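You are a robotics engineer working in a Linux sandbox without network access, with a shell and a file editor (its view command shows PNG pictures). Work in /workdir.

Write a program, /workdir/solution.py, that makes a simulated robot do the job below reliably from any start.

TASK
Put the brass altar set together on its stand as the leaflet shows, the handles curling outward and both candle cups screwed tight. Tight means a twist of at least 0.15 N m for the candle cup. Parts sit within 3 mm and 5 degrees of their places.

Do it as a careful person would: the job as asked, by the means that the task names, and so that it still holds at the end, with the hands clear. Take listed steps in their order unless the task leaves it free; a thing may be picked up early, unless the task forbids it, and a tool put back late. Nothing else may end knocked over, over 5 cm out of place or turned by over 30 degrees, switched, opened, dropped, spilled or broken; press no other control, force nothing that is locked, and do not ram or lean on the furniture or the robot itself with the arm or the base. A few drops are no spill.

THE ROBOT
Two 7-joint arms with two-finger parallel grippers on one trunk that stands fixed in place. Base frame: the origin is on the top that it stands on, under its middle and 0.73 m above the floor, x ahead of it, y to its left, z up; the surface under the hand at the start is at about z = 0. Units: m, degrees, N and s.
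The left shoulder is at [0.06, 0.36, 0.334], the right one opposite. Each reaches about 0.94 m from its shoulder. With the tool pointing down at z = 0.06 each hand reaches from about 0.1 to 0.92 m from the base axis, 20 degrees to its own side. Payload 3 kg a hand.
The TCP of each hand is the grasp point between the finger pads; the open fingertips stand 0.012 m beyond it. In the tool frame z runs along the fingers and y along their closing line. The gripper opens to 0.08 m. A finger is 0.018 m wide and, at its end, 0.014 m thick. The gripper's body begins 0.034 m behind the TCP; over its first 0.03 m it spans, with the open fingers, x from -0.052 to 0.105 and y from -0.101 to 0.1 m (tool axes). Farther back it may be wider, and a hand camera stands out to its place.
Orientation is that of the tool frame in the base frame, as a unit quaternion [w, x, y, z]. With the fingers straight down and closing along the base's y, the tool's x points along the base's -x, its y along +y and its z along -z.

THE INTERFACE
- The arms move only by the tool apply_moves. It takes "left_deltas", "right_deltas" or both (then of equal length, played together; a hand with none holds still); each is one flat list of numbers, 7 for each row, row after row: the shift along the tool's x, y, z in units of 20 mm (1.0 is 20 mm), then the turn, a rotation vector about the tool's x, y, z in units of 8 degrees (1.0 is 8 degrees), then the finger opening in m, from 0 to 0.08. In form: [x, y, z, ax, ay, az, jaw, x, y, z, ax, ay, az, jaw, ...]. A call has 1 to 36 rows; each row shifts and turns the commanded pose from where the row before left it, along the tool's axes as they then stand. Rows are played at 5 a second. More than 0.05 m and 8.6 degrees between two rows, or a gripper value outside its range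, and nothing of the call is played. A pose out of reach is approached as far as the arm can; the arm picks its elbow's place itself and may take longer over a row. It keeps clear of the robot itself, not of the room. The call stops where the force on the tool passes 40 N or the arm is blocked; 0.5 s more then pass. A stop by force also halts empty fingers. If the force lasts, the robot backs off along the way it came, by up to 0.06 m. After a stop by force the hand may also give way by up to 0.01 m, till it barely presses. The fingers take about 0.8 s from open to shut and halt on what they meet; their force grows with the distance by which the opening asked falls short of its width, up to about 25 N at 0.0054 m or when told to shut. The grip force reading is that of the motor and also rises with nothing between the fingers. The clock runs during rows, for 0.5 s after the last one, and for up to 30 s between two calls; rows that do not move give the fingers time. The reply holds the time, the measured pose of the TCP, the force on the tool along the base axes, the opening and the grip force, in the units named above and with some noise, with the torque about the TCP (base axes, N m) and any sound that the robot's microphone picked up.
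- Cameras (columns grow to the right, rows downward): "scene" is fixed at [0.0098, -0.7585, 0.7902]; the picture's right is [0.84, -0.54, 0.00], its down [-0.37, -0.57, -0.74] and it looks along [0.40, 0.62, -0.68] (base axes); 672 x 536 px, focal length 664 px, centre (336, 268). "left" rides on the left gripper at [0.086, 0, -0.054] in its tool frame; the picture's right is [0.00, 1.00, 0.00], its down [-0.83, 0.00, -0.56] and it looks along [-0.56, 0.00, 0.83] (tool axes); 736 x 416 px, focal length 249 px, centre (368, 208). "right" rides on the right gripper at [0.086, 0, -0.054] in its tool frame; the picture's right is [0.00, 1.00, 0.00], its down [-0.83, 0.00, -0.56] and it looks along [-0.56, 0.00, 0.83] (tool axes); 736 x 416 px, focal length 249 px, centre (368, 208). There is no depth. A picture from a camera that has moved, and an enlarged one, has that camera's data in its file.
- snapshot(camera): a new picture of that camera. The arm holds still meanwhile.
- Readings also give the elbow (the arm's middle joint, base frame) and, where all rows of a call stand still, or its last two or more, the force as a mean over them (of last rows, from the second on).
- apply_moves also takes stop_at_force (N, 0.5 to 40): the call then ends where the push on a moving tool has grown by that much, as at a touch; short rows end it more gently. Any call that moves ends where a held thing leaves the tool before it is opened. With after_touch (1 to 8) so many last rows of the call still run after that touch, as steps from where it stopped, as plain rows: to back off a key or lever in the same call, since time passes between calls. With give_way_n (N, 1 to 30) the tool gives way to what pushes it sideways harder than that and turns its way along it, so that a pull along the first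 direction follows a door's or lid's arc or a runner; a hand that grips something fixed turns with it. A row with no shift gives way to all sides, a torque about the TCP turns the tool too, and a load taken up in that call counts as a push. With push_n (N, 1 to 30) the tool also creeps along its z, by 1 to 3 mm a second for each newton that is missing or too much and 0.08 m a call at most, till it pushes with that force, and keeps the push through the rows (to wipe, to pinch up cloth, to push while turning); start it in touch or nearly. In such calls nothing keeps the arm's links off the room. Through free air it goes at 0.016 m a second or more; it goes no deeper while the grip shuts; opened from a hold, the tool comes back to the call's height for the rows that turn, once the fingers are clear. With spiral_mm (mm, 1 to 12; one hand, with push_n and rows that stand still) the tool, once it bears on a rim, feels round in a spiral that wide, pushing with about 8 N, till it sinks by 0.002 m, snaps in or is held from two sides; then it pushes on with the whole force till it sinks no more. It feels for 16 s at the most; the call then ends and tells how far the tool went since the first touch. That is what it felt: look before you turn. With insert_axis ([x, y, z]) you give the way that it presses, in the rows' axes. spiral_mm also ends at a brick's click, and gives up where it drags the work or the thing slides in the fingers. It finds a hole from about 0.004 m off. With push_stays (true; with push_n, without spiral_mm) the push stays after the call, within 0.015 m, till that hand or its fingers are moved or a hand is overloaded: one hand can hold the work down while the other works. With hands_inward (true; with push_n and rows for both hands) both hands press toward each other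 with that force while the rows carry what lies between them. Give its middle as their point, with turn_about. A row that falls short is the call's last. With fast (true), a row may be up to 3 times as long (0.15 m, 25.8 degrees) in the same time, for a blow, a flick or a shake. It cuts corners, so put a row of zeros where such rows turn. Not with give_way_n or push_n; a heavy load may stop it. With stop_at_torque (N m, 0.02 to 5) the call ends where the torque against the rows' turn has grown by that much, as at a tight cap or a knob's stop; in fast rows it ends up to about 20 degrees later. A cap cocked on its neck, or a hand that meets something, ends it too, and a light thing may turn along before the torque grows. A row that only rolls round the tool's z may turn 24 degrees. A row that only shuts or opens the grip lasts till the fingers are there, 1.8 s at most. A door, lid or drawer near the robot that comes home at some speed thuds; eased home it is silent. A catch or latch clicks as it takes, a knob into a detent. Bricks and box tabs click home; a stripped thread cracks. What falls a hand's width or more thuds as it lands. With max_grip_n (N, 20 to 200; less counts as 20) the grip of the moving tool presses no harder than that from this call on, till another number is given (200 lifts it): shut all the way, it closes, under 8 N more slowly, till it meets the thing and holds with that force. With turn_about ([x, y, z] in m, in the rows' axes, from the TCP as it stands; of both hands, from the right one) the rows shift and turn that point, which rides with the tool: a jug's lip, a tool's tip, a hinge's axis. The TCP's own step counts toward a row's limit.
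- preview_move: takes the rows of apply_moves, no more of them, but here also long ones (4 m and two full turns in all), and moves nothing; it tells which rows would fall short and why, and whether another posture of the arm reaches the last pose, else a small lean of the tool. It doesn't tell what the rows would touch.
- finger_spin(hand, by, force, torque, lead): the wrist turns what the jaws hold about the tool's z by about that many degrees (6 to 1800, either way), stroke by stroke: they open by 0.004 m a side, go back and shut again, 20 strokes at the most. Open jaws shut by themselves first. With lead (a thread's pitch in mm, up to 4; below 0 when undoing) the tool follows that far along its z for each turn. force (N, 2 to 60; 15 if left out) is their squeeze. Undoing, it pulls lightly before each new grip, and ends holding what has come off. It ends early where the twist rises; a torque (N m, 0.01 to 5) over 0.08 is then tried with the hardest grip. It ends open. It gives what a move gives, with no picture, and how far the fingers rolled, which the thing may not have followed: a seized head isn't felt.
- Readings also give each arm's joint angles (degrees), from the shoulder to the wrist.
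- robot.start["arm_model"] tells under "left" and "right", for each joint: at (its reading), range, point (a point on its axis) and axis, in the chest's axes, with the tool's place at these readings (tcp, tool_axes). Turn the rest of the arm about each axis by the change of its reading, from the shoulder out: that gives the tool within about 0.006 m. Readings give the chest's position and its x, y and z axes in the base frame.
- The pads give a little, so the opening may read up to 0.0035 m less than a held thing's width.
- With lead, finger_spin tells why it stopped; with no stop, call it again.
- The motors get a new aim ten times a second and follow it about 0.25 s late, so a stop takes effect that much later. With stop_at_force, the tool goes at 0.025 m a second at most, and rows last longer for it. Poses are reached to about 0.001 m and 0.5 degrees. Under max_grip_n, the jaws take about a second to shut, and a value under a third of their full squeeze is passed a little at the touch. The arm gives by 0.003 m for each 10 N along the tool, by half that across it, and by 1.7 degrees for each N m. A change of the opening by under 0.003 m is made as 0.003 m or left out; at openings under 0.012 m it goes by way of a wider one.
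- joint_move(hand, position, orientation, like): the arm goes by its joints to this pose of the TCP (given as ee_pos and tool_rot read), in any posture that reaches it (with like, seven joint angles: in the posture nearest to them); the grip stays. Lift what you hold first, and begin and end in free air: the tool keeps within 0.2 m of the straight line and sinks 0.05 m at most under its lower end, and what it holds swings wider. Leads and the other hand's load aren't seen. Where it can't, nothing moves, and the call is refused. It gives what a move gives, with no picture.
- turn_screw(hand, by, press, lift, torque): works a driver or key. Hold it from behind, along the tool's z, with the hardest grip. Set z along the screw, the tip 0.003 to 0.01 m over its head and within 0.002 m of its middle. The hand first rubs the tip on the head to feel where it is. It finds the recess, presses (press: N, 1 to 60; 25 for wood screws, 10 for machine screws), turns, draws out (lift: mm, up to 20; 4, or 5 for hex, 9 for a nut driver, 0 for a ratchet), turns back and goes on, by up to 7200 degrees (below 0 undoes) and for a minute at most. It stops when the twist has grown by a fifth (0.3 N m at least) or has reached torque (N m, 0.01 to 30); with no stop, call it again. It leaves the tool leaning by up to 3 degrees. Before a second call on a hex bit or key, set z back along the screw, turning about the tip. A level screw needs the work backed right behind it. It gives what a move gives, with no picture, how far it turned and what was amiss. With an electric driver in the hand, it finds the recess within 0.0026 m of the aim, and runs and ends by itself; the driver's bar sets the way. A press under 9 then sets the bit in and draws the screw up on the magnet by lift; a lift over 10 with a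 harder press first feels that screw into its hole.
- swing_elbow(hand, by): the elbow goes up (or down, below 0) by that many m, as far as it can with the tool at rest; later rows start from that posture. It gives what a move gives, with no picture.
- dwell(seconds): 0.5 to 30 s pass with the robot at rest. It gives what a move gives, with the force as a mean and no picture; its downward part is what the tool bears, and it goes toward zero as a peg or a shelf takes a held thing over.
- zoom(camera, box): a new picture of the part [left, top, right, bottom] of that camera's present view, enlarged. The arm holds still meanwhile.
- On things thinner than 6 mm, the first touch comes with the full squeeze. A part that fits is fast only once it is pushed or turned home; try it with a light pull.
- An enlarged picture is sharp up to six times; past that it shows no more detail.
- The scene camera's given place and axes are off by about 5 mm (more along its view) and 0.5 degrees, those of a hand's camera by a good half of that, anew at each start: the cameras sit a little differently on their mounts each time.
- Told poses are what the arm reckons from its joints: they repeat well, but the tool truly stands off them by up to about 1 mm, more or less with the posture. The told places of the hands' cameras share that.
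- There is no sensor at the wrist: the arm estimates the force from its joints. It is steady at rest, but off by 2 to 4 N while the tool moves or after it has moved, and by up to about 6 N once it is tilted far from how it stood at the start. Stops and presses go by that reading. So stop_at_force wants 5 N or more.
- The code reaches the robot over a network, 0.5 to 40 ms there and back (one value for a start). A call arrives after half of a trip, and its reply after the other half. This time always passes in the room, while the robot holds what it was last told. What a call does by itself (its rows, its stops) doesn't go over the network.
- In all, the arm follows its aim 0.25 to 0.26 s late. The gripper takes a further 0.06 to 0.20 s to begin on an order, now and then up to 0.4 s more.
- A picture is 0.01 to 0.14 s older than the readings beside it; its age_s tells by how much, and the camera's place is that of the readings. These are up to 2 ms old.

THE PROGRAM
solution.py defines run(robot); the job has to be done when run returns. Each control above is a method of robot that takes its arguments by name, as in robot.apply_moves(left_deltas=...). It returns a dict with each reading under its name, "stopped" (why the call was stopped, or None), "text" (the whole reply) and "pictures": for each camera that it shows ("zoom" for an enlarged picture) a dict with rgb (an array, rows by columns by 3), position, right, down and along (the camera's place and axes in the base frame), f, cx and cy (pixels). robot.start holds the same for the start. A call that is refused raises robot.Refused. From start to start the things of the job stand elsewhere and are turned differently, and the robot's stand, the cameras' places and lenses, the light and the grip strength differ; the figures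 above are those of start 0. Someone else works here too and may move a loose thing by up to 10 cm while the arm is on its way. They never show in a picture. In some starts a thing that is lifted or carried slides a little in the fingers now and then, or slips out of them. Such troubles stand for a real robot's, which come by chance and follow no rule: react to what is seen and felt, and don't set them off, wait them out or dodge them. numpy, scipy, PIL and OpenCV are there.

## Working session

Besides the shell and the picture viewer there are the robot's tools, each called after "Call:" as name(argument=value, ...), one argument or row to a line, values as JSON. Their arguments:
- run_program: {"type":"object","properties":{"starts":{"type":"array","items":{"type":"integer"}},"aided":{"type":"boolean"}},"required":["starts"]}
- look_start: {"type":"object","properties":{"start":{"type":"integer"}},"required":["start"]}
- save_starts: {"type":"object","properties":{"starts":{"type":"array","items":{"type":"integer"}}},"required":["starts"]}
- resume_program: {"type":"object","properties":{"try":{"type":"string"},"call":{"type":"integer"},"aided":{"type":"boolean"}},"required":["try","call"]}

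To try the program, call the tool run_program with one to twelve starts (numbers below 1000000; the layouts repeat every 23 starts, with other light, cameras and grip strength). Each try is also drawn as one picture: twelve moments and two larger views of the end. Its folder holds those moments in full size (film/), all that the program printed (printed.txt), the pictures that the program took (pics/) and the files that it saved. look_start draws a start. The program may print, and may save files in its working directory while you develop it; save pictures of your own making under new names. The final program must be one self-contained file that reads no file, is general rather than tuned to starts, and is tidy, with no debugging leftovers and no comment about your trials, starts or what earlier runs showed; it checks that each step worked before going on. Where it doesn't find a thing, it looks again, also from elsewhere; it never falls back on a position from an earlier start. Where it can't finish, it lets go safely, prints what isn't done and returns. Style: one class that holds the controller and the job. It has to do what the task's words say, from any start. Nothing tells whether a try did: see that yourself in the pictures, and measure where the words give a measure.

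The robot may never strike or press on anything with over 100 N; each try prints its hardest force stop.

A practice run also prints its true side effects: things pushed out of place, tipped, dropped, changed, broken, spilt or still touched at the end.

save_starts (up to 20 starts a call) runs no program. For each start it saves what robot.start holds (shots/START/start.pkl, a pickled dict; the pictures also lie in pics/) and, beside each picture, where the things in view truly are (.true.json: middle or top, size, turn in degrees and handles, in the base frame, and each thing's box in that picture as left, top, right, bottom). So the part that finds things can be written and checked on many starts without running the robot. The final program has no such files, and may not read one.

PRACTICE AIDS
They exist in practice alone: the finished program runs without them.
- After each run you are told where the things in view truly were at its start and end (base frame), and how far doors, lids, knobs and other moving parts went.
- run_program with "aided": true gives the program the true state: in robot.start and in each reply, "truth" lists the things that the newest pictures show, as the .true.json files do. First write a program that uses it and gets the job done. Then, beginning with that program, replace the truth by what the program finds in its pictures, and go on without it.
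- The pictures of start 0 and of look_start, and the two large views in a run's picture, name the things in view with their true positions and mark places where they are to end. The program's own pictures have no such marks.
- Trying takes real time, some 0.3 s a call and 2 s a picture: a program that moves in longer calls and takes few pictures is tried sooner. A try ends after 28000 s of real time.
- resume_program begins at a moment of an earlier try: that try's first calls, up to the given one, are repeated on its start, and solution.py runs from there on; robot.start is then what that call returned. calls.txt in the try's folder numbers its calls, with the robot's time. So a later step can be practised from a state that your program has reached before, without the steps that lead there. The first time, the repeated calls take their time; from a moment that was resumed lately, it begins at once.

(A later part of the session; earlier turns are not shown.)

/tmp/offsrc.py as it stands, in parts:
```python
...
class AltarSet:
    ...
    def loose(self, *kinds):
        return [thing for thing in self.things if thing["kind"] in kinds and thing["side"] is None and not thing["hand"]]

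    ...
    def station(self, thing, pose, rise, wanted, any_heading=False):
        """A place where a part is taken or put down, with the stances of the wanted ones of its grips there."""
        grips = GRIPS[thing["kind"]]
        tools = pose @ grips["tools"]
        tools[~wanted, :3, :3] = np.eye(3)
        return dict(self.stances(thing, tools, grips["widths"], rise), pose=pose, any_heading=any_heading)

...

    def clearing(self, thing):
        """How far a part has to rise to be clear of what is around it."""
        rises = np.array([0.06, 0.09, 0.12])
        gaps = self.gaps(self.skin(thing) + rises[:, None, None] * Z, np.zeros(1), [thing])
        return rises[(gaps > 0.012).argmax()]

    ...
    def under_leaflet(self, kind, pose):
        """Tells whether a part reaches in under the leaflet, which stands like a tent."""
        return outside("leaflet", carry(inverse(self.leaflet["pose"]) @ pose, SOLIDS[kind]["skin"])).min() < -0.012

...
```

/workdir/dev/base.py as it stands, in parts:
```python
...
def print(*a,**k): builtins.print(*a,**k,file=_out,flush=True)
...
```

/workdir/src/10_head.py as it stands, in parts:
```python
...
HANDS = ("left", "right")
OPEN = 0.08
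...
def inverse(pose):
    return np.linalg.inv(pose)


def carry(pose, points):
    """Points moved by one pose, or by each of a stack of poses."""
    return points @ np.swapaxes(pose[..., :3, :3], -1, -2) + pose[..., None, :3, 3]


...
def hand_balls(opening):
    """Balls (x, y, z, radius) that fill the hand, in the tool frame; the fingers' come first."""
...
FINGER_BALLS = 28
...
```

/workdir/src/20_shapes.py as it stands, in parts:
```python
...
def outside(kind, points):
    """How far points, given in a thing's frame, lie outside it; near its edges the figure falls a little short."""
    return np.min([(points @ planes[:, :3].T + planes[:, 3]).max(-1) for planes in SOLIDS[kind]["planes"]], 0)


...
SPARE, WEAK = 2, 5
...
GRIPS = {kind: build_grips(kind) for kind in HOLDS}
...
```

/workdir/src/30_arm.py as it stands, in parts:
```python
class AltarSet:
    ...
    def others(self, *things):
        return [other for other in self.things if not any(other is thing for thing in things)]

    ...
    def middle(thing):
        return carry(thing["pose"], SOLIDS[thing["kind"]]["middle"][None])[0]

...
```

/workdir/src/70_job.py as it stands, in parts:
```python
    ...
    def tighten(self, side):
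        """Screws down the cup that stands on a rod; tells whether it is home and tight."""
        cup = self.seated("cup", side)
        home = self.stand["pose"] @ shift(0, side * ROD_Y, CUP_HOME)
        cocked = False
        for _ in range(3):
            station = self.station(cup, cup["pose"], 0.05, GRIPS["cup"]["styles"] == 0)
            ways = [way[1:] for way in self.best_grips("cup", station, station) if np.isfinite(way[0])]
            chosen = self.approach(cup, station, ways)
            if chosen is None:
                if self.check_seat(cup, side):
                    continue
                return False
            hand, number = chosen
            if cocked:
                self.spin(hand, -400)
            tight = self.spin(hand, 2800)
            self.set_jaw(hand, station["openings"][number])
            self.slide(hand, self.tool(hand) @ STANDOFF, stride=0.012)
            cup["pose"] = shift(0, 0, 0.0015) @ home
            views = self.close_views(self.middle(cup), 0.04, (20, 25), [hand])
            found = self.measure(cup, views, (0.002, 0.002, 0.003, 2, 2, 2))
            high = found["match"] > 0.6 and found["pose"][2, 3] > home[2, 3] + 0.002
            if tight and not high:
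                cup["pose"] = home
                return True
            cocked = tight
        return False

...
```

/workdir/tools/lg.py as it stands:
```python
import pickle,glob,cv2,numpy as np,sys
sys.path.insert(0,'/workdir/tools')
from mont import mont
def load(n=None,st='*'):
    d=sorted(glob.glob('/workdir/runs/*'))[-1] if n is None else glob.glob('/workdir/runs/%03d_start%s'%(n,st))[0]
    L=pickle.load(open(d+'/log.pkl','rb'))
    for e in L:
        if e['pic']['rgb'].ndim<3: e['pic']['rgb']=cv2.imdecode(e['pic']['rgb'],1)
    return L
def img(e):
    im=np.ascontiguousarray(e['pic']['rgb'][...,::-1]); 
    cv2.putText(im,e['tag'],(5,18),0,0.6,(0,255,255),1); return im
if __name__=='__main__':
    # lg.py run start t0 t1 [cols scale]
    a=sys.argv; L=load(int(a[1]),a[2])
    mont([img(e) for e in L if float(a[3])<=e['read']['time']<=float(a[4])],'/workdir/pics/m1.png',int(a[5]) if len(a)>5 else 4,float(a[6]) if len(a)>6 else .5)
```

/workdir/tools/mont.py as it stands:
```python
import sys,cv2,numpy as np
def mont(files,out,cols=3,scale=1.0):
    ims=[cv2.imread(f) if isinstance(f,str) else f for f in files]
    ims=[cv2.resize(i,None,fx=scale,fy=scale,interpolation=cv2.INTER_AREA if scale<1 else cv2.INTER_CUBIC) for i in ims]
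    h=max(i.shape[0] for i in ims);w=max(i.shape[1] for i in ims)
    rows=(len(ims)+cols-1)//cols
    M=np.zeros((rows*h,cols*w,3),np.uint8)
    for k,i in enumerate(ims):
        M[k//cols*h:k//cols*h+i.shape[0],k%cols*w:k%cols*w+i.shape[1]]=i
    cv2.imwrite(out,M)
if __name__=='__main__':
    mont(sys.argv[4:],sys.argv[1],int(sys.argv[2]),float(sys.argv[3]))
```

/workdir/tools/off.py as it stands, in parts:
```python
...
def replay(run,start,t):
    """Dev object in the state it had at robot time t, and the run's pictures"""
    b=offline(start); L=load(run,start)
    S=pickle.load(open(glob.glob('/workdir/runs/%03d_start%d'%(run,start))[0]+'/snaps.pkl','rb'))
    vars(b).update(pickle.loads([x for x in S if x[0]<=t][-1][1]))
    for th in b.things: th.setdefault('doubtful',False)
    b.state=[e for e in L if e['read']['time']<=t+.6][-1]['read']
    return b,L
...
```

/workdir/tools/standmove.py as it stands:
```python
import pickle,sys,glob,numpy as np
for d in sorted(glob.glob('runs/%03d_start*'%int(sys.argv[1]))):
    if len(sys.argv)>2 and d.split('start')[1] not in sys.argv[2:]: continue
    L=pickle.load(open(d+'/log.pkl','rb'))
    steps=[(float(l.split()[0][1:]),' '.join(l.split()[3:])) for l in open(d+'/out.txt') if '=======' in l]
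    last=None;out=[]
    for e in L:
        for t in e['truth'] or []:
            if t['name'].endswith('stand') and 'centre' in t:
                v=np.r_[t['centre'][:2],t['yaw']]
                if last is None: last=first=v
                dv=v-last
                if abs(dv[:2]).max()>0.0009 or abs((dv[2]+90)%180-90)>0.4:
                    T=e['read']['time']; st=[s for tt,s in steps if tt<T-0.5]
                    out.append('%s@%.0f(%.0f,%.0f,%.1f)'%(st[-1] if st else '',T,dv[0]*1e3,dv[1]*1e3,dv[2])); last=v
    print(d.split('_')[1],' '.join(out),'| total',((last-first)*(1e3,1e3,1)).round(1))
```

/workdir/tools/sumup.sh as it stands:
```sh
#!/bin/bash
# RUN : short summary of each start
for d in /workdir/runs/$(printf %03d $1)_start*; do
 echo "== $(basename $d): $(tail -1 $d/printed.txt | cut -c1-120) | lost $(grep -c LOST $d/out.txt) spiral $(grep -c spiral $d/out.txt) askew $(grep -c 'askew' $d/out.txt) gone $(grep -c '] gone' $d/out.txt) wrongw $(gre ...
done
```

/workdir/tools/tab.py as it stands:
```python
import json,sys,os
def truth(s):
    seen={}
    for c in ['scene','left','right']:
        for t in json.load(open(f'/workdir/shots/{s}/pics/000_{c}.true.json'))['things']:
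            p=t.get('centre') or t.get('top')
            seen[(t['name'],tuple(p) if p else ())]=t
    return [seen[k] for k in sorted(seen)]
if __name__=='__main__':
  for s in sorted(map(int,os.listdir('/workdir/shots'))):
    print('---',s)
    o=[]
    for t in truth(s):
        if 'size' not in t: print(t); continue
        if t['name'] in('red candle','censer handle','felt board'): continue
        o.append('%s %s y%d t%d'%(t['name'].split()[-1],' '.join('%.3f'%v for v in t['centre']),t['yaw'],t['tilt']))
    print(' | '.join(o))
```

Call:
run_program(
  starts=[46,47,51,53,54,58,65,67,49,52,56,68],
  aided=true,
)

```text
start 46: the program ran to its end; ended at 1275 s after 830 calls; force stops 0; side effects: none; picture: runs/034_start46/film.png
truly, at the start (base frame, m): brass censer middle [0.631, 0.329, 0.042], turned 97.0 degrees; censer handle middle [0.45, 0.077, 0.049], turned 90.0 degrees; censer handle middle [0.45, -0.086, 0.049], turned -90.0 degrees; censer lid middle [0.284, -0.397, 0.04], turned 67.0 degrees; candlestick stem middle [0.295, 0.49, 0.015], turned 175.0 degrees; drip pan middle [0.255, 0.259, 0.021], turned 28.0 degrees; red candle middle [0.45, 0.155, 0.05], turned -90.0 degrees; red candle middle [0.45, -0.165, 0.05], turned -90.0 degrees; candle cup middle [0.399, 0.235, 0.026], turned 43.0 degrees; candle cup middle [0.503, -0.286, 0.026], turned 39.0 degrees; altar set leaflet middle [0.64, -0.005, 0.133], turned -90.0 degrees; felt board middle [0.375, -0.005, 0.014], turned -90.0 degrees; rosewood stand middle [0.335, -0.005, 0.085], turned -90.0 degrees
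truly, at the end (base frame, m): brass censer middle [0.334, -0.004, 0.081], turned -89.0 degrees; censer handle middle [0.333, 0.048, 0.13], turned 91.0 degrees; censer handle middle [0.335, -0.057, 0.13], turned -89.0 degrees; censer lid middle [0.333, -0.005, 0.152], turned 35.0 degrees; candlestick stem middle [0.335, 0.117, 0.097], turned -105.0 degrees; drip pan middle [0.334, 0.117, 0.139], turned -24.0 degrees; red candle middle [0.334, 0.117, 0.201], turned -104.0 degrees; candlestick stem middle [0.335, -0.128, 0.097], turned -157.0 degrees; drip pan middle [0.335, -0.127, 0.139], turned -164.0 degrees; red candle middle [0.335, -0.127, 0.201], turned -89.0 degrees; candle cup middle [0.334, 0.117, 0.164], turned 30.0 degrees; candle cup middle [0.335, -0.127, 0.164], turned -63.0 degrees; herb spinner crank middle [0.503, 0.735, 0.248], turned to -0.0 degrees (shut 0.0, open 360.0); lime middle [0.23, 0.68, 0.111], turned -80.0 degrees; kumquat middle [0.31, 0.68, 0.105], turned -93.0 degrees; sponge middle [0.25, 0.77, 0.106]
truly, parts that move: herb spinner crank turns from 0 (shut) to 360 (open) degrees: -0 at the start, -0 to -0 on the way, -0 at the end
The altar set is assembled.

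start 47: the program ran to its end; ended at 1254 s after 826 calls; force stops 0; side effects: none; picture: runs/034_start47/film.png
truly, at the start (base frame, m): brass censer middle [0.618, 0.36, 0.042], turned -113.0 degrees; censer handle middle [0.45, 0.177, 0.049], turned 90.0 degrees; censer handle middle [0.45, 0.013, 0.049], turned -90.0 degrees; censer lid middle [0.31, -0.148, 0.04], turned -54.0 degrees; candlestick stem middle [0.343, 0.299, 0.045], turned 64.0 degrees; drip pan middle [0.291, 0.387, 0.021], turned -136.0 degrees; red candle middle [0.45, 0.255, 0.05], turned -90.0 degrees; candlestick stem middle [0.41, -0.393, 0.015], turned -1.0 degrees; drip pan middle [0.383, -0.24, 0.021], turned -104.0 degrees; red candle middle [0.45, -0.065, 0.05], turned -90.0 degrees; candle cup middle [0.419, 0.4, 0.026], turned 4.0 degrees; candle cup middle [0.438, -0.364, 0.014], turned -152.0 degrees; altar set leaflet middle [0.643, 0.083, 0.133], turned -90.0 degrees; rosewood stand middle [0.335, 0.095, 0.085], turned -90.0 degrees; felt board middle [0.375, 0.095, 0.014], turned -90.0 degrees
truly, at the end (base frame, m): brass censer middle [0.335, 0.095, 0.081], turned -90.0 degrees; censer handle middle [0.335, 0.147, 0.13], turned 90.0 degrees; censer handle middle [0.335, 0.042, 0.13], turned -90.0 degrees; censer lid middle [0.334, 0.095, 0.152], turned -39.0 degrees; candlestick stem middle [0.335, 0.217, 0.097], turned 82.0 degrees; drip pan middle [0.335, 0.216, 0.139], turned 157.0 degrees; red candle middle [0.335, 0.217, 0.201], turned -75.0 degrees; candlestick stem middle [0.335, -0.027, 0.097], turned -97.0 degrees; drip pan middle [0.335, -0.028, 0.139], turned -89.0 degrees; red candle middle [0.335, -0.027, 0.201], turned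 -75.0 degrees; candle cup middle [0.335, 0.217, 0.164], turned 44.0 degrees; candle cup middle [0.335, -0.027, 0.164], turned 95.0 degrees; lime middle [0.23, 0.78, 0.111], turned -80.0 degrees; kumquat middle [0.31, 0.78, 0.105], turned -93.0 degrees
The altar set is assembled.

start 51: the program ran to its end; ended at 1081 s after 723 calls; force stops 0; side effects: none; picture: runs/034_start51/film.png
truly, at the start (base frame, m): brass censer middle [0.672, 0.337, 0.042], turned 70.0 degrees; censer handle middle [0.45, 0.127, 0.049], turned 90.0 degrees; censer handle middle [0.45, -0.037, 0.049], turned -90.0 degrees; censer lid middle [0.343, -0.175, 0.04], turned -24.0 degrees; candlestick stem middle [0.349, 0.293, 0.045], turned -136.0 degrees; drip pan middle [0.285, 0.423, 0.021], turned -140.0 degrees; red candle middle [0.45, 0.205, 0.05], turned -90.0 degrees; candlestick stem middle [0.483, -0.184, 0.045], turned 123.0 degrees; drip pan middle [0.403, -0.314, 0.021], turned 123.0 degrees; red candle middle [0.45, -0.115, 0.05], turned -90.0 degrees; candle cup middle [0.464, 0.458, 0.026], turned 68.0 degrees; candle cup middle [0.484, -0.346, 0.026], turned -85.0 degrees; altar set leaflet middle [0.64, 0.045, 0.133], turned -90.0 degrees; herb spinner crank middle [0.503, 0.785, 0.248], turned to -0.0 degrees (shut 0.0, open 360.0); rosewood stand middle [0.335, 0.045, 0.085], turned -90.0 degrees; felt board middle [0.375, 0.045, 0.014], turned -90.0 degrees
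truly, at the end (base frame, m): brass censer middle [0.334, 0.046, 0.081], turned -90.0 degrees; censer handle middle [0.335, 0.098, 0.13], turned 90.0 degrees; censer handle middle [0.334, -0.007, 0.13], turned -90.0 degrees; censer lid middle [0.334, 0.046, 0.152], turned -9.0 degrees; candlestick stem middle [0.335, 0.166, 0.097], turned -105.0 degrees; drip pan middle [0.335, 0.167, 0.139], turned -126.0 degrees; red candle middle [0.335, 0.167, 0.201], turned -105.0 degrees; candlestick stem middle [0.333, -0.076, 0.097], turned 151.0 degrees; drip pan middle [0.334, -0.076, 0.139], turned 153.0 degrees; red candle middle [0.334, -0.077, 0.201], turned -90.0 degrees; candle cup middle [0.335, 0.167, 0.164], turned -43.0 degrees; candle cup middle [0.334, -0.077, 0.164], turned 13.0 degrees; herb spinner crank middle [0.503, 0.785, 0.248], turned to -0.0 degrees (shut 0.0, open 360.0); lime middle [0.23, 0.73, 0.111], turned -80.0 degrees; kumquat middle [0.31, 0.73, 0.105], turned -93.0 degrees; sponge middle [0.25, 0.82, 0.106]
truly, parts that move: herb spinner crank turns from 0 (shut) to 360 (open) degrees: -0 at the start, -0 to -0 on the way, -0 at the end
The altar set is assembled.

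start 53: the program ran to its end; ended at 569 s after 396 calls; force stops 0; side effects: none; picture: runs/034_start53/film.png
truly, at the start (base frame, m): brass censer middle [0.44, 0.338, 0.064], turned 93.0 degrees; censer handle middle [0.45, 0.176, 0.049], turned 90.0 degrees; censer handle middle [0.45, 0.013, 0.049], turned -90.0 degrees; censer lid middle [0.279, -0.126, 0.04], turned -147.0 degrees; candlestick stem middle [0.233, 0.382, 0.045], turned -73.0 degrees; drip pan middle [0.326, 0.481, 0.021], turned -13.0 degrees; red candle middle [0.45, 0.255, 0.05], turned -90.0 degrees; candlestick stem middle [0.623, -0.152, 0.015], turned 86.0 degrees; drip pan middle [0.505, -0.294, 0.022], turned 22.0 degrees; red candle middle [0.45, -0.065, 0.05], turned -90.0 degrees; candle cup middle [0.432, 0.478, 0.026], turned 7.0 degrees; candle cup middle [0.432, -0.199, 0.026], turned -11.0 degrees; altar set leaflet middle [0.643, 0.09, 0.133], turned -91.0 degrees; felt board middle [0.375, 0.095, 0.014], turned -90.0 degrees; rosewood stand middle [0.335, 0.095, 0.085], turned -90.0 degrees
truly, at the end (base frame, m): brass censer middle [0.336, 0.095, 0.081], turned -90.0 degrees; censer handle middle [0.335, 0.147, 0.13], turned 91.0 degrees; censer handle middle [0.336, 0.042, 0.13], turned -89.0 degrees; censer lid middle [0.335, 0.094, 0.152], turned -132.0 degrees; candlestick stem middle [0.334, 0.216, 0.097], turned -22.0 degrees; drip pan middle [0.326, 0.481, 0.021], turned -13.0 degrees; red candle middle [0.45, 0.255, 0.05], turned -90.0 degrees; candlestick stem middle [0.623, -0.152, 0.015], turned 86.0 degrees; drip pan middle [0.505, -0.294, 0.022], turned 21.0 degrees; red candle middle [0.45, -0.065, 0.05], turned -90.0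 degrees; candle cup middle [0.434, 0.475, 0.026], turned -53.0 degrees; candle cup middle [0.433, -0.203, 0.026], turned -81.0 degrees
Not done: right stem, left pan, right pan, left cup, right cup, left candle, right candle

start 54: the program ran to its end; ended at 1170 s after 766 calls; force stops 0; side effects: none; picture: runs/034_start54/film.png
truly, at the start (base frame, m): brass censer middle [0.369, 0.686, 0.042], turned 140.0 degrees; censer handle middle [0.4, 0.227, 0.049], turned 90.0 degrees; censer handle middle [0.4, 0.064, 0.049], turned -90.0 degrees; candlestick stem middle [0.188, 0.461, 0.045], turned 78.0 degrees; drip pan middle [0.222, 0.376, 0.021], turned -89.0 degrees; red candle middle [0.4, 0.305, 0.05], turned -90.0 degrees; candlestick stem middle [0.317, -0.157, 0.045], turned -141.0 degrees; drip pan middle [0.455, -0.226, 0.022], turned 54.0 degrees; red candle middle [0.4, -0.015, 0.05], turned -90.0 degrees; candle cup middle [0.415, 0.521, 0.026], turned -85.0 degrees; candle cup middle [0.365, -0.256, 0.026], turned 18.0 degrees; altar set leaflet middle [0.593, 0.116, 0.133], turned -90.0 degrees; felt board middle [0.325, 0.145, 0.014], turned -90.0 degrees; rosewood stand middle [0.285, 0.145, 0.085], turned -90.0 degrees; kumquat middle [0.26, 0.83, 0.105], turned -93.0 degrees; herb spinner crank middle [0.453, 0.885, 0.248], turned to -0.0 degrees (shut 0.0, open 360.0)
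truly, at the end (base frame, m): brass censer middle [0.285, 0.144, 0.081], turned -90.0 degrees; censer handle middle [0.285, 0.196, 0.13], turned 90.0 degrees; censer handle middle [0.284, 0.092, 0.13], turned -90.0 degrees; censer lid middle [0.284, 0.144, 0.152], turned 156.0 degrees; candlestick stem middle [0.285, 0.266, 0.097], turned 78.0 degrees; drip pan middle [0.285, 0.267, 0.139], turned -89.0 degrees; red candle middle [0.284, 0.267, 0.201], turned -174.0 degrees; candlestick stem middle [0.285, 0.022, 0.097], turned -141.0 degrees; drip pan middle [0.285, 0.023, 0.139], turned 20.0 degrees; red candle middle [0.285, 0.023, 0.201], turned -83.0 degrees; candle cup middle [0.285, 0.267, 0.164], turned -7.0 degrees; candle cup middle [0.285, 0.023, 0.164], turned -93.0 degrees; kumquat middle [0.26, 0.83, 0.105], turned -93.0 degrees
truly, parts that move: herb spinner crank turns from 0 (shut) to 360 (open) degrees: -0 at the start, -0 to -0 on the way, -0 at the end
The altar set is assembled.

start 58: the program ran to its end; ended at 1321 s after 890 calls; force stops 1, the hardest at 40 N; side effects: none; picture: runs/034_start58/film.png
truly, at the start (base frame, m): brass censer middle [0.618, 0.387, 0.042], turned -112.0 degrees; censer handle middle [0.45, 0.227, 0.049], turned 90.0 degrees; censer handle middle [0.45, 0.063, 0.049], turned -90.0 degrees; censer lid middle [0.246, -0.125, 0.04], turned 119.0 degrees; candlestick stem middle [0.33, 0.365, 0.045], turned -90.0 degrees; drip pan middle [0.271, 0.477, 0.021], turned -40.0 degrees; red candle middle [0.45, 0.305, 0.05], turned -90.0 degrees; candlestick stem middle [0.473, -0.253, 0.045], turned 174.0 degrees; drip pan middle [0.359, -0.159, 0.021], turned -110.0 degrees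; red candle middle [0.45, -0.015, 0.05], turned -90.0 degrees; candle cup middle [0.44, 0.537, 0.026], turned 179.0 degrees; candle cup middle [0.38, -0.282, 0.026], turned -8.0 degrees; altar set leaflet middle [0.637, 0.14, 0.133], turned -89.0 degrees; rosewood stand middle [0.335, 0.145, 0.085], turned -90.0 degrees; felt board middle [0.375, 0.145, 0.014], turned -90.0 degrees
truly, at the end (base frame, m): brass censer middle [0.334, 0.145, 0.081], turned -90.0 degrees; censer handle middle [0.334, 0.197, 0.13], turned 91.0 degrees; censer handle middle [0.334, 0.092, 0.13], turned -90.0 degrees; censer lid middle [0.333, 0.145, 0.152], turned 134.0 degrees; candlestick stem middle [0.335, 0.266, 0.097], turned -90.0 degrees; drip pan middle [0.334, 0.267, 0.139], turned -21.0 degrees; red candle middle [0.335, 0.267, 0.201], turned -60.0 degrees; candlestick stem middle [0.333, 0.023, 0.097], turned 175.0 degrees; drip pan middle [0.333, 0.023, 0.139], turned -125.0 degrees; red candle middle [0.334, 0.023, 0.201], turned -90.0 degrees; candle cup middle [0.335, 0.267, 0.164], turned -39.0 degrees; candle cup middle [0.334, 0.023, 0.164], turned -55.0 degrees
The altar set is assembled.

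start 65: the program ran to its end; ended at 1054 s after 688 calls; force stops 0; side effects: none; picture: runs/034_start65/film.png
truly, at the start (base frame, m): brass censer middle [0.616, 0.397, 0.042], turned 75.0 degrees; censer handle middle [0.4, 0.176, 0.049], turned 90.0 degrees; censer handle middle [0.4, 0.013, 0.049], turned -90.0 degrees; censer lid middle [0.207, -0.134, 0.04], turned 145.0 degrees; candlestick stem middle [0.221, 0.407, 0.045], turned -74.0 degrees; drip pan middle [0.213, 0.476, 0.021], turned 5.0 degrees; red candle middle [0.4, 0.255, 0.05], turned -90.0 degrees; candlestick stem middle [0.458, -0.285, 0.045], turned 36.0 degrees; drip pan middle [0.414, -0.214, 0.021], turned 85.0 degrees; red candle middle [0.4, -0.065, 0.05], turned -90.0 degrees; candle cup middle [0.375, 0.562, 0.014], turned 38.0 degrees; candle cup middle [0.394, -0.317, 0.026], turned 76.0 degrees; altar set leaflet middle [0.59, 0.095, 0.133], turned -90.0 degrees; felt board middle [0.325, 0.095, 0.014], turned -90.0 degrees; rosewood stand middle [0.285, 0.095, 0.085], turned -90.0 degrees
truly, at the end (base frame, m): brass censer middle [0.285, 0.095, 0.081], turned -90.0 degrees; censer handle middle [0.285, 0.147, 0.13], turned 90.0 degrees; censer handle middle [0.285, 0.042, 0.13], turned -90.0 degrees; censer lid middle [0.285, 0.095, 0.152], turned 129.0 degrees; candlestick stem middle [0.285, 0.216, 0.097], turned -76.0 degrees; drip pan middle [0.286, 0.217, 0.139], turned 5.0 degrees; red candle middle [0.286, 0.217, 0.201], turned -68.0 degrees; candlestick stem middle [0.285, -0.026, 0.097], turned 37.0 degrees; drip pan middle [0.285, -0.027, 0.139], turned 84.0 degrees; red candle middle [0.285, -0.027, 0.201], turned -75.0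 degrees; candle cup middle [0.285, 0.217, 0.164], turned 158.0 degrees; candle cup middle [0.285, -0.027, 0.164], turned -35.0 degrees
The altar set is assembled.

start 67: the program ran to its end; ended at 1093 s after 707 calls; force stops 0; side effects: none; picture: runs/034_start67/film.png
truly, at the start (base frame, m): brass censer middle [0.628, 0.518, 0.042], turned 111.0 degrees; censer handle middle [0.45, 0.226, 0.049], turned 90.0 degrees; censer handle middle [0.45, 0.063, 0.049], turned -90.0 degrees; censer lid middle [0.326, -0.15, 0.04], turned 167.0 degrees; candlestick stem middle [0.294, 0.353, 0.045], turned -94.0 degrees; drip pan middle [0.25, 0.439, 0.021], turned -120.0 degrees; red candle middle [0.45, 0.305, 0.05], turned -90.0 degrees; candlestick stem middle [0.482, -0.215, 0.045], turned 81.0 degrees; drip pan middle [0.459, -0.293, 0.017], turned 71.0 degrees; red candle middle [0.45, -0.015, 0.05], turned -90.0 degrees; candle cup middle [0.456, 0.603, 0.018], turned 95.0 degrees; candle cup middle [0.39, -0.147, 0.026], turned 88.0 degrees; altar set leaflet middle [0.64, 0.145, 0.133], turned -90.0 degrees; felt board middle [0.375, 0.145, 0.014], turned -90.0 degrees; rosewood stand middle [0.335, 0.145, 0.085], turned -90.0 degrees
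truly, at the end (base frame, m): brass censer middle [0.334, 0.146, 0.081], turned -90.0 degrees; censer handle middle [0.333, 0.199, 0.13], turned 90.0 degrees; censer handle middle [0.334, 0.094, 0.13], turned -90.0 degrees; censer lid middle [0.333, 0.146, 0.152], turned -178.0 degrees; candlestick stem middle [0.334, 0.267, 0.097], turned -125.0 degrees; drip pan middle [0.335, 0.267, 0.139], turned -105.0 degrees; red candle middle [0.335, 0.268, 0.201], turned -60.0 degrees; candlestick stem middle [0.334, 0.024, 0.097], turned 79.0 degrees; drip pan middle [0.334, 0.023, 0.139], turned -76.0 degrees; red candle middle [0.334, 0.024, 0.201], turned -90.0 degrees; candle cup middle [0.335, 0.267, 0.164], turned -73.0 degrees; candle cup middle [0.334, 0.023, 0.164], turned -23.0 degrees
The altar set is assembled.

start 49: the program ran to its end; ended at 1059 s after 688 calls; force stops 0; side effects: none; picture: runs/034_start49/film.png
truly, at the start (base frame, m): brass censer middle [0.374, 0.522, 0.064], turned -158.0 degrees; censer handle middle [0.4, 0.227, 0.049], turned 90.0 degrees; censer handle middle [0.4, 0.063, 0.049], turned -90.0 degrees; candlestick stem middle [0.216, 0.373, 0.045], turned -78.0 degrees; drip pan middle [0.242, 0.509, 0.021], turned -84.0 degrees; red candle middle [0.4, 0.305, 0.05], turned -90.0 degrees; candlestick stem middle [0.403, -0.251, 0.045], turned 43.0 degrees; drip pan middle [0.426, -0.13, 0.021], turned -80.0 degrees; red candle middle [0.4, -0.015, 0.05], turned -90.0 degrees; candle cup middle [0.344, 0.4, 0.026], turned -49.0 degrees; candle cup middle [0.454, -0.191, 0.026], turned -24.0 degrees; altar set leaflet middle [0.592, 0.128, 0.133], turned -90.0 degrees; felt board middle [0.325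, 0.145, 0.014], turned -90.0 degrees; rosewood stand middle [0.285, 0.145, 0.085], turned -90.0 degrees
truly, at the end (base frame, m): brass censer middle [0.284, 0.144, 0.081], turned -90.0 degrees; censer handle middle [0.284, 0.196, 0.13], turned 90.0 degrees; censer handle middle [0.285, 0.092, 0.13], turned -90.0 degrees; censer lid middle [0.284, 0.144, 0.152], turned 71.0 degrees; candlestick stem middle [0.285, 0.267, 0.097], turned -67.0 degrees; drip pan middle [0.285, 0.268, 0.139], turned -100.0 degrees; red candle middle [0.286, 0.267, 0.201], turned -105.0 degrees; candlestick stem middle [0.285, 0.024, 0.097], turned -158.0 degrees; drip pan middle [0.285, 0.023, 0.139], turned -66.0 degrees; red candle middle [0.285, 0.023, 0.201], turned -90.0 degrees; candle cup middle [0.285, 0.267, 0.164], turned -27.0 degrees; candle cup middle [0.285, 0.023, 0.164], turned -88.0 degrees
The altar set is assembled.

start 52: the program ran to its end; ended at 1055 s after 707 calls; force stops 0; side effects: none; picture: runs/034_start52/film.png
truly, at the start (base frame, m): brass censer middle [0.473, 0.27, 0.064], turned -90.0 degrees; censer handle middle [0.45, 0.077, 0.049], turned 90.0 degrees; censer handle middle [0.45, -0.087, 0.049], turned -90.0 degrees; censer lid middle [0.327, -0.407, 0.04], turned -41.0 degrees; candlestick stem middle [0.241, -0.106, 0.045], turned -76.0 degrees; drip pan middle [0.321, 0.37, 0.021], turned 39.0 degrees; red candle middle [0.45, 0.155, 0.05], turned -90.0 degrees; candlestick stem middle [0.481, -0.429, 0.045], turned 40.0 degrees; drip pan middle [0.501, -0.337, 0.022], turned -23.0 degrees; red candle middle [0.45, -0.165, 0.05], turned -90.0 degrees; candle cup middle [0.399, 0.258, 0.026], turned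 -32.0 degrees; candle cup middle [0.511, -0.266, 0.026], turned -80.0 degrees; altar set leaflet middle [0.64, -0.005, 0.133], turned -90.0 degrees; rosewood stand middle [0.335, -0.005, 0.085], turned -90.0 degrees; felt board middle [0.375, -0.005, 0.014], turned -90.0 degrees
truly, at the end (base frame, m): brass censer middle [0.333, -0.005, 0.081], turned -90.0 degrees; censer handle middle [0.333, 0.047, 0.13], turned 90.0 degrees; censer handle middle [0.333, -0.057, 0.13], turned -90.0 degrees; censer lid middle [0.333, -0.005, 0.152], turned 19.0 degrees; candlestick stem middle [0.333, 0.117, 0.097], turned -52.0 degrees; drip pan middle [0.333, 0.116, 0.139], turned 103.0 degrees; red candle middle [0.333, 0.116, 0.201], turned -105.0 degrees; candlestick stem middle [0.333, -0.127, 0.097], turned 49.0 degrees; drip pan middle [0.333, -0.126, 0.139], turned -11.0 degrees; red candle middle [0.333, -0.127, 0.201], turned -90.0 degrees; candle cup middle [0.333, 0.117, 0.164], turned 33.0 degrees; candle cup middle [0.333, -0.127, 0.164], turned -34.0 degrees
truly, parts that move: herb spinner crank turns from 0 (shut) to 360 (open) degrees: -0 at the start, -0 to -0 on the way, -0 at the end
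The altar set is assembled.

start 56: the program ran to its end; ended at 986 s after 643 calls; force stops 0; side effects: none; picture: runs/034_start56/film.png
truly, at the start (base frame, m): brass censer middle [0.478, 0.315, 0.064], turned 92.0 degrees; censer handle middle [0.45, 0.077, 0.049], turned 90.0 degrees; censer handle middle [0.45, -0.087, 0.049], turned -90.0 degrees; censer lid middle [0.316, -0.428, 0.04], turned 14.0 degrees; candlestick stem middle [0.271, 0.195, 0.045], turned 155.0 degrees; drip pan middle [0.327, 0.378, 0.021], turned -2.0 degrees; red candle middle [0.45, 0.155, 0.05], turned -90.0 degrees; candlestick stem middle [0.51, -0.298, 0.045], turned -142.0 degrees; drip pan middle [0.411, -0.334, 0.021], turned -78.0 degrees; red candle middle [0.45, -0.165, 0.05], turned -90.0 degrees; candle cup middle [0.366, 0.261, 0.026], turned 3.0 degrees; candle cup middle [0.413, -0.237, 0.026], turned -111.0 degrees; altar set leaflet middle [0.64, -0.005, 0.133], turned -90.0 degrees; felt board middle [0.375, -0.005, 0.014], turned -90.0 degrees; rosewood stand middle [0.335, -0.005, 0.085], turned -90.0 degrees
truly, at the end (base frame, m): brass censer middle [0.335, -0.005, 0.081], turned -90.0 degrees; censer handle middle [0.334, 0.047, 0.13], turned 91.0 degrees; censer handle middle [0.335, -0.057, 0.13], turned -90.0 degrees; censer lid middle [0.334, -0.005, 0.152], turned 73.0 degrees; candlestick stem middle [0.335, 0.117, 0.097], turned 139.0 degrees; drip pan middle [0.334, 0.117, 0.139], turned 58.0 degrees; red candle middle [0.335, 0.117, 0.201], turned -105.0 degrees; candlestick stem middle [0.335, -0.128, 0.097], turned -172.0 degrees; drip pan middle [0.335, -0.128, 0.139], turned -77.0 degrees; red candle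 middle [0.334, -0.127, 0.201], turned -91.0 degrees; candle cup middle [0.335, 0.117, 0.164], turned 33.0 degrees; candle cup middle [0.335, -0.127, 0.164], turned -73.0 degrees
truly, parts that move: herb spinner crank turns from 0 (shut) to 360 (open) degrees: -0 at the start, -0 to -0 on the way, -0 at the end
The altar set is assembled.

start 68: the program ran to its end; ended at 1033 s after 676 calls; force stops 0; side effects: none; picture: runs/034_start68/film.png
truly, at the start (base frame, m): brass censer middle [0.453, 0.255, 0.064], turned 148.0 degrees; censer handle middle [0.45, 0.077, 0.049], turned 90.0 degrees; censer handle middle [0.45, -0.087, 0.049], turned -90.0 degrees; censer lid middle [0.32, -0.412, 0.04], turned 78.0 degrees; candlestick stem middle [0.321, 0.27, 0.045], turned -14.0 degrees; drip pan middle [0.32, 0.369, 0.021], turned 25.0 degrees; red candle middle [0.45, 0.155, 0.05], turned -90.0 degrees; candlestick stem middle [0.492, -0.378, 0.045], turned -16.0 degrees; drip pan middle [0.452, -0.454, 0.011], turned -78.0 degrees; red candle middle [0.45, -0.165, 0.05], turned -90.0 degrees; candle cup middle [0.45, 0.364, 0.026], turned -157.0 degrees; candle cup middle [0.408, -0.249, 0.026], turned -126.0 degrees; altar set leaflet middle [0.641, -0.001, 0.133], turned -90.0 degrees; rosewood stand middle [0.335, -0.005, 0.085], turned -90.0 degrees; felt board middle [0.375, -0.005, 0.014], turned -90.0 degrees
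truly, at the end (base frame, m): brass censer middle [0.334, -0.006, 0.081], turned -90.0 degrees; censer handle middle [0.334, 0.046, 0.13], turned 90.0 degrees; censer handle middle [0.333, -0.058, 0.13], turned -90.0 degrees; censer lid middle [0.333, -0.006, 0.152], turned 138.0 degrees; candlestick stem middle [0.334, 0.116, 0.097], turned -7.0 degrees; drip pan middle [0.335, 0.117, 0.139], turned 85.0 degrees; red candle middle [0.335, 0.117, 0.201], turned -105.0 degrees; candlestick stem middle [0.333, -0.127, 0.097], turned -30.0 degrees; drip pan middle [0.333, -0.127, 0.139], turned -122.0 degrees; red candle middle [0.333, -0.127, 0.201], turned -89.0 degrees; candle cup middle [0.335, 0.117, 0.164], turned -29.0 degrees; candle cup middle [0.334, -0.127, 0.164], turned -44.0 degrees; lime middle [0.23, 0.68, 0.111], turned -80.0 degrees; kumquat middle [0.31, 0.68, 0.105], turned -93.0 degrees; sponge middle [0.25, 0.77, 0.106]
truly, parts that move: herb spinner crank turns from 0 (shut) to 360 (open) degrees: -0 at the start, -0 to -0 on the way, -0 at the end; spinner basket turns from 0 (shut) to 360 (open) degrees: -0 at the start, -0 to -0 on the way, -0 at the end
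The altar set is assembled.
```

```bash
cd /workdir; tools/sumup.sh 34 | sed 's/The altar set is assembled./OK/' | cut -c1-200; python3 tools/standmove.py 34; awk '/======= stem -1/{p=1} p' runs/034_start53/out.txt | sed -E 's/ +/ /g; s/q \[[^]]*\]//' | cut -c1-170 | head -30; grep -n "spot" runs/034_start53/out.txt | cut -c1-150
```

```text
== 034_start46: OK | lost 0 spiral 1 askew 8 gone 0 wrongw 0 stopped 0 refused 1 lowered 0 seatNone 0 notthere 0
== 034_start47: OK | lost 0 spiral 0 askew 8 gone 0 wrongw 0 stopped 0 refused 0 lowered 0 seatNone 0 notthere 1
== 034_start49: OK | lost 0 spiral 2 askew 6 gone 0 wrongw 0 stopped 0 refused 0 lowered 0 seatNone 0 notthere 0
== 034_start51: OK | lost 0 spiral 0 askew 7 gone 0 wrongw 0 stopped 0 refused 0 lowered 0 seatNone 0 notthere 0
== 034_start52: OK | lost 0 spiral 0 askew 8 gone 0 wrongw 1 stopped 0 refused 1 lowered 0 seatNone 0 notthere 0
== 034_start53: Not done: right stem, left pan, right pan, left cup, right cup, left candle, right candle | lost 0 spiral 0 askew 3 gone 0 wrongw 0 stopped 0 refused 0 lowered 0 seatNone 0 notthere 0
== 034_start54: OK | lost 0 spiral 0 askew 6 gone 0 wrongw 0 stopped 0 refused 1 lowered 0 seatNone 0 notthere 0
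== 034_start56: OK | lost 0 spiral 0 askew 6 gone 0 wrongw 0 stopped 0 refused 0 lowered 0 seatNone 0 notthere 0
== 034_start58: OK | lost 1 spiral 0 askew 8 gone 0 wrongw 0 stopped 1 refused 1 lowered 0 seatNone 0 notthere 2
== 034_start65: OK | lost 0 spiral 0 askew 3 gone 0 wrongw 0 stopped 0 refused 1 lowered 0 seatNone 0 notthere 0
== 034_start67: OK | lost 0 spiral 0 askew 6 gone 0 wrongw 0 stopped 0 refused 0 lowered 0 seatNone 0 notthere 0
== 034_start68: OK | lost 0 spiral 0 askew 8 gone 0 wrongw 0 stopped 0 refused 1 lowered 0 seatNone 0 notthere 0
start46  | total [0. 0. 0.]
start47  | total [0. 0. 0.]
start49  | total [0. 0. 0.]
start51  | total [0. 0. 0.]
start52 pan -1@548(-1,0,0.0) cup -1@759(-1,0,0.0) | total [-2.  0.  0.]
start53  | total [0. 0. 0.]
start54  | total [0. 0. 0.]
start56  | total [0. 0. 0.]
start58 cup -1@1191(-1,0,0.0) | total [-1.  0.  0.]
start65  | total [0. 0. 0.]
start67 cup -1@970(-1,0,0.0) | total [-1.  0.  0.]
start68 cup -1@900(-1,0,0.0) | total [-1.  0.  0.]
[497 846] ======= stem -1
[520 866] inspect stem [ 0.624 -0.152 0.015] 3 stem 0.72 0.92 [ 0.591 -0.15 0.015] lean 90.1 stem90 1440/0.72/0.79 stem90 1440/0.71/0.79 stem90 1440/0.71/0.79
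[547 890] inspect stem [ 0.623 -0.152 0.014] 3 stem 0.70 0.90 [ 0.59 -0.15 0.015] lean 90.3 stem90 1446/0.70/0.83 stem90 1445/0.70/0.83 stem90 1445/0.70/0.83
TRUTH [('censer', [0.336, 0.095, 0.081], 0), ('handle', [0.335, 0.147, 0.13], 0), ('handle', [0.336, 0.042, 0.13], 0), ('lid', [0.335, 0.094, 0.152], 0), ('stem', [0.334,
3:[115 107] spot [ 0.451 -0.065  0.044] candle 0.69 0.68 5 candle0 1088/0.69/0.97
4:[115 110] spot [0.449 0.254 0.048] candle 0.58 0.58 5 candle1 469/0.58/1.00
5:[115 138] spot [0.444 0.347 0.037] censer 0.70 0.92 5 censer1 22057/0.70/0.98 censer1 22064/0.70/0.98 censer0 21216/0.57/0.99
6:[115 174] spot [ 0.507 -0.296  0.023] pan 0.46 0.87 5 pan16 4585/0.46/1.00 pan11 4395/0.48/1.00 pan20 4326/0.42/1.00
7:[115 200] spot [0.325 0.482 0.022] pan 0.77 0.91 5 pan2 5718/0.77/1.00 pan178 4907/0.77/1.00 lid4 4828/0.63/1.00
8:[115 231] spot [ 0.28  -0.127  0.023] lid 0.54 0.87 5 lid2 5055/0.54/1.00 pan7 4314/0.36/1.00 pan21 4180/0.36/1.00
9:[115 249] spot [ 0.622 -0.152  0.016] stem 0.69 0.83 3 stem89 1735/0.69/1.00 stem89 1743/0.68/1.00 cup88 1530/0.41/1.00
10:[115 282] spot [0.232 0.381 0.03 ] stem 0.70 0.83 5 stem1 3747/0.70/0.99 cup10 2796/0.41/0.99 stem178 1863/0.35/1.00
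11:[115 318] spot [0.431 0.478 0.022] cup 0.50 0.80 5 cup91 1671/0.50/1.00 cup91 1684/0.47/1.00 cup90 1677/0.48/1.00
12:[115 349] spot [ 0.431 -0.201  0.024] cup 0.55 0.84 5 cup90 2236/0.55/1.00 cup91 2246/0.55/1.00 cup95 2195/0.50/1.00
13:[115 377] spot [0.451 0.021 0.042] handle 0.67 0.74 5 handle1 1037/0.67/0.97 handle0 1036/0.66/0.97 handle0 1036/0.66/0.97
14:[115 401] spot [0.45  0.169 0.043] handle 0.65 0.68 5 handle1 672/0.65/1.00 handle1 678/0.63/1.00 handle1 664/0.63/1.00
15:[115 407] spot [ 0.519 -0.282  0.011] pan 0.85 0.80 2 pan2 76/0.85/0.05 handle87 29/0.44/0.10 pan177 34/0.64/0.06
```

```bash
cd /workdir && python3 tools/lg.py 34 53 497 521 3 0.6 && grep -h "refused" runs/034_start*/out.txt | cut -c1-260; cat tools/griptest.py | head -40
```

```text
[509 843] travel refused: it found no way there; nothing moved
[460 820] travel refused: it found no way there; nothing moved
[423 780] travel refused: it found no way there; nothing moved
[249 531] travel refused: it found no way there; nothing moved
[367 704] travel refused: it found no way there; nothing moved
[482 847] travel refused: it found no way there; nothing moved
exec(open('/workdir/tools/off.py').read())
import re
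def cases(run,start):
    d=glob.glob('/workdir/runs/%03d_start%d'%(run,start))[0]
    L=load(run,start); S=pickle.load(open(d+'/snaps.pkl','rb')); b=offline(start)
    ts=[float(m.group(1)) for m in re.finditer(r'\[(\d+) \d+\] in hand',open(d+'/out.txt').read())]
    for e in L:
        t=e['read']['time']
        if not any(abs(t-x)<=.51 for x in ts): continue
        vars(b).update(pickle.loads([x for x in S if x[0]<t-1e-6][-1][1]))
        th=b.load[e['cam']]
        if th is None: continue
        v=mkview(b,e)
        tr=[np.array(x['centre']) for x in e['truth'] or [] if kindof(x)==th['kind']]
        if not tr: continue
        c=min(tr,key=lambda c:np.linalg.norm(c-v['tool'][:3,3]))
        yield b,th,v,c,t
def mid(th,v):
    k=th['kind']; m=SOLIDS[k]['middle'].copy()
    if k=='censer': m=np.array([0,0,.0515])
    return carry(v['tool']@th['grip'],m[None])[0]
```

View /workdir/pics/m1.png

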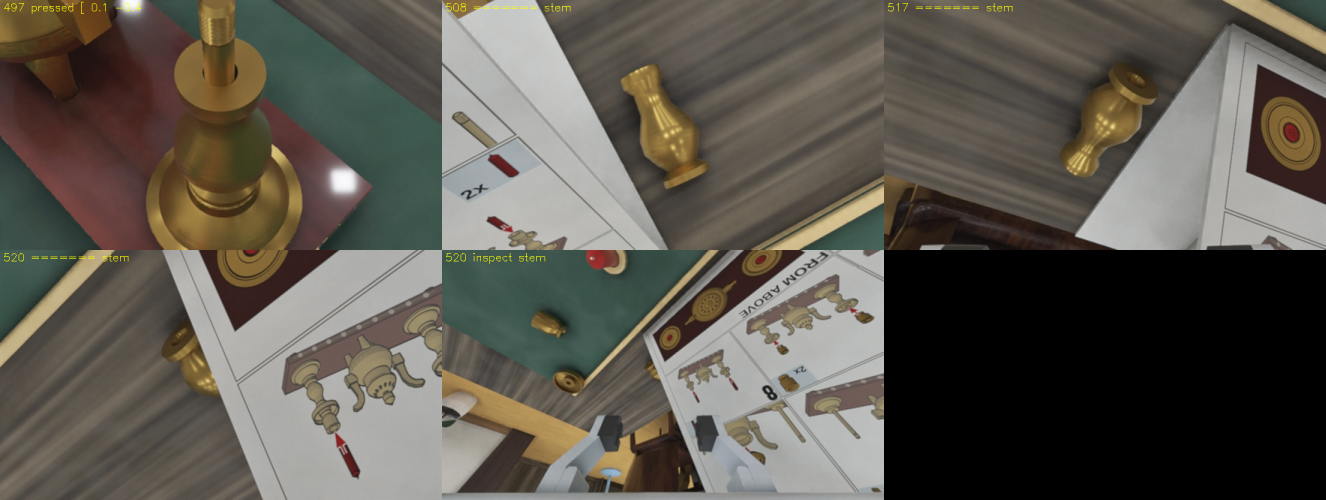

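```bash
cd /workdir && cat > /tmp/t1.py <<'E'
exec(open('/workdir/tools/off.py').read())
b,L=replay(34,53,521); b.note=lambda *a:0
th=[t for t in b.loose('stem')][0]
print(th['pose'].round(3), b.middle(th)); print('leaflet',b.leaflet['pose'][:3,3],'board',b.board[:3,3], 'under',b.under_leaflet('stem',th['pose']))
G=GRIPS['stem']; tools=th['pose']@G['tools']
print('clearing',b.clearing(th))
rows=[]
for i,(T,w) in enumerate(zip(tools,G['widths'])):
    if T[2,2]>0.1: continue
    balls=hand_balls(min(OPEN,w+.006)); balls[FINGER_BALLS:,3]+=.003
    c=carry(T,balls[:,:3])
    per={}
    for o in b.others(th):
        g=(outside(o['kind'],carry(inverse(o['pose']),c))-balls[:,3])
        per[o['kind']]=min(per.get(o['kind'],9),g.min())
    per['table']=(c[:,2]-balls[:,3]).min()
    k=min(per,key=per.get); rows.append((per[k],k,G['styles'][i],T[:3,2].round(2),T[:3,0].round(2),{a:round(v*1e3,1) for a,v in per.items() if v<.004}))
rows.sort(key=lambda r:-r[0])
for r in rows[:14]: print('%.1f'%(r[0]*1e3),*r[2:])
st=b.station(th,th['pose'],0.06,G['ranks']<=WEAK); print([np.isfinite(st[h][0]).sum() for h in HANDS], (st['openings']>0).sum())
E
python3 /tmp/t1.py 2>&1 | cut -c1-200
```

```text
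[[-0.002  0.058  0.998  0.591]
 [ 0.     0.998 -0.058 -0.15 ]
 [-1.     0.    -0.002  0.015]
 [ 0.     0.     0.     1.   ]] [ 0.623 -0.152  0.014]
leaflet [0.639 0.089 0.   ] board [0.334 0.093 0.012] under False
clearing 0.06
-0.9 5090 [ 0.03  0.5  -0.87] [-0.05 -0.86 -0.5 ] {'leaflet': np.float64(-0.9), 'table': np.float64(3.7)}
-0.9 4910 [ 0.03  0.5  -0.87] [-0.05 -0.86 -0.5 ] {'leaflet': np.float64(-0.9), 'table': np.float64(3.7)}
-13.6 3880 [ 0.52  0.4  -0.75] [-0.85  0.3  -0.43] {'board': np.float64(-13.6), 'leaflet': np.float64(-13.6), 'pan': np.float64(-3.9), 'table': np.float64(-11.2)}
-13.6 4120 [ 0.52  0.4  -0.75] [ 0.85 -0.3   0.43] {'board': np.float64(-13.6), 'leaflet': np.float64(-13.6), 'pan': np.float64(-3.9), 'table': np.float64(-11.2)}
-16.4 4135 [ 0.71  0.14 -0.68] [ 0.7  -0.22  0.68] {'board': np.float64(-14.0), 'leaflet': np.float64(-16.4), 'table': np.float64(-1.3)}
-18.8 5090 [ 0.01  0.26 -0.97] [-0.06 -0.96 -0.26] {'leaflet': np.float64(-18.8)}
-18.8 4910 [ 0.01  0.26 -0.97] [-0.06 -0.96 -0.26] {'leaflet': np.float64(-18.8)}
-19.5 4135 [ 0.71  0.05 -0.7 ] [ 0.7  -0.13  0.7 ] {'board': np.float64(-7.6), 'leaflet': np.float64(-19.5), 'table': np.float64(2.1)}
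-20.0 3880 [ 0.51  0.2  -0.84] [-0.86  0.18 -0.48] {'board': np.float64(-3.7), 'leaflet': np.float64(-20.0), 'table': np.float64(-0.5)}
-20.0 4120 [ 0.51  0.2  -0.84] [ 0.86 -0.18  0.48] {'board': np.float64(-1.4), 'leaflet': np.float64(-20.0), 'table': np.float64(-0.5)}
-21.1 3865 [ 0.71  0.05 -0.7 ] [-0.7   0.13 -0.7 ] {'board': np.float64(-21.1), 'leaflet': np.float64(-19.5), 'table': np.float64(-20.9)}
-21.4 4105 [ 0.28  0.47 -0.84] [ 0.96 -0.18  0.22] {'leaflet': np.float64(-21.4), 'table': np.float64(-5.7)}
-21.4 3895 [ 0.28  0.47 -0.84] [-0.96  0.18 -0.22] {'leaflet': np.float64(-21.4), 'table': np.float64(-5.7)}
-21.5 3865 [ 0.71  0.14 -0.68] [-0.7   0.22 -0.68] {'board': np.float64(-21.5), 'leaflet': np.float64(-16.4), 'table': np.float64(-20.5)}
[np.int64(0), np.int64(0)] 0
```

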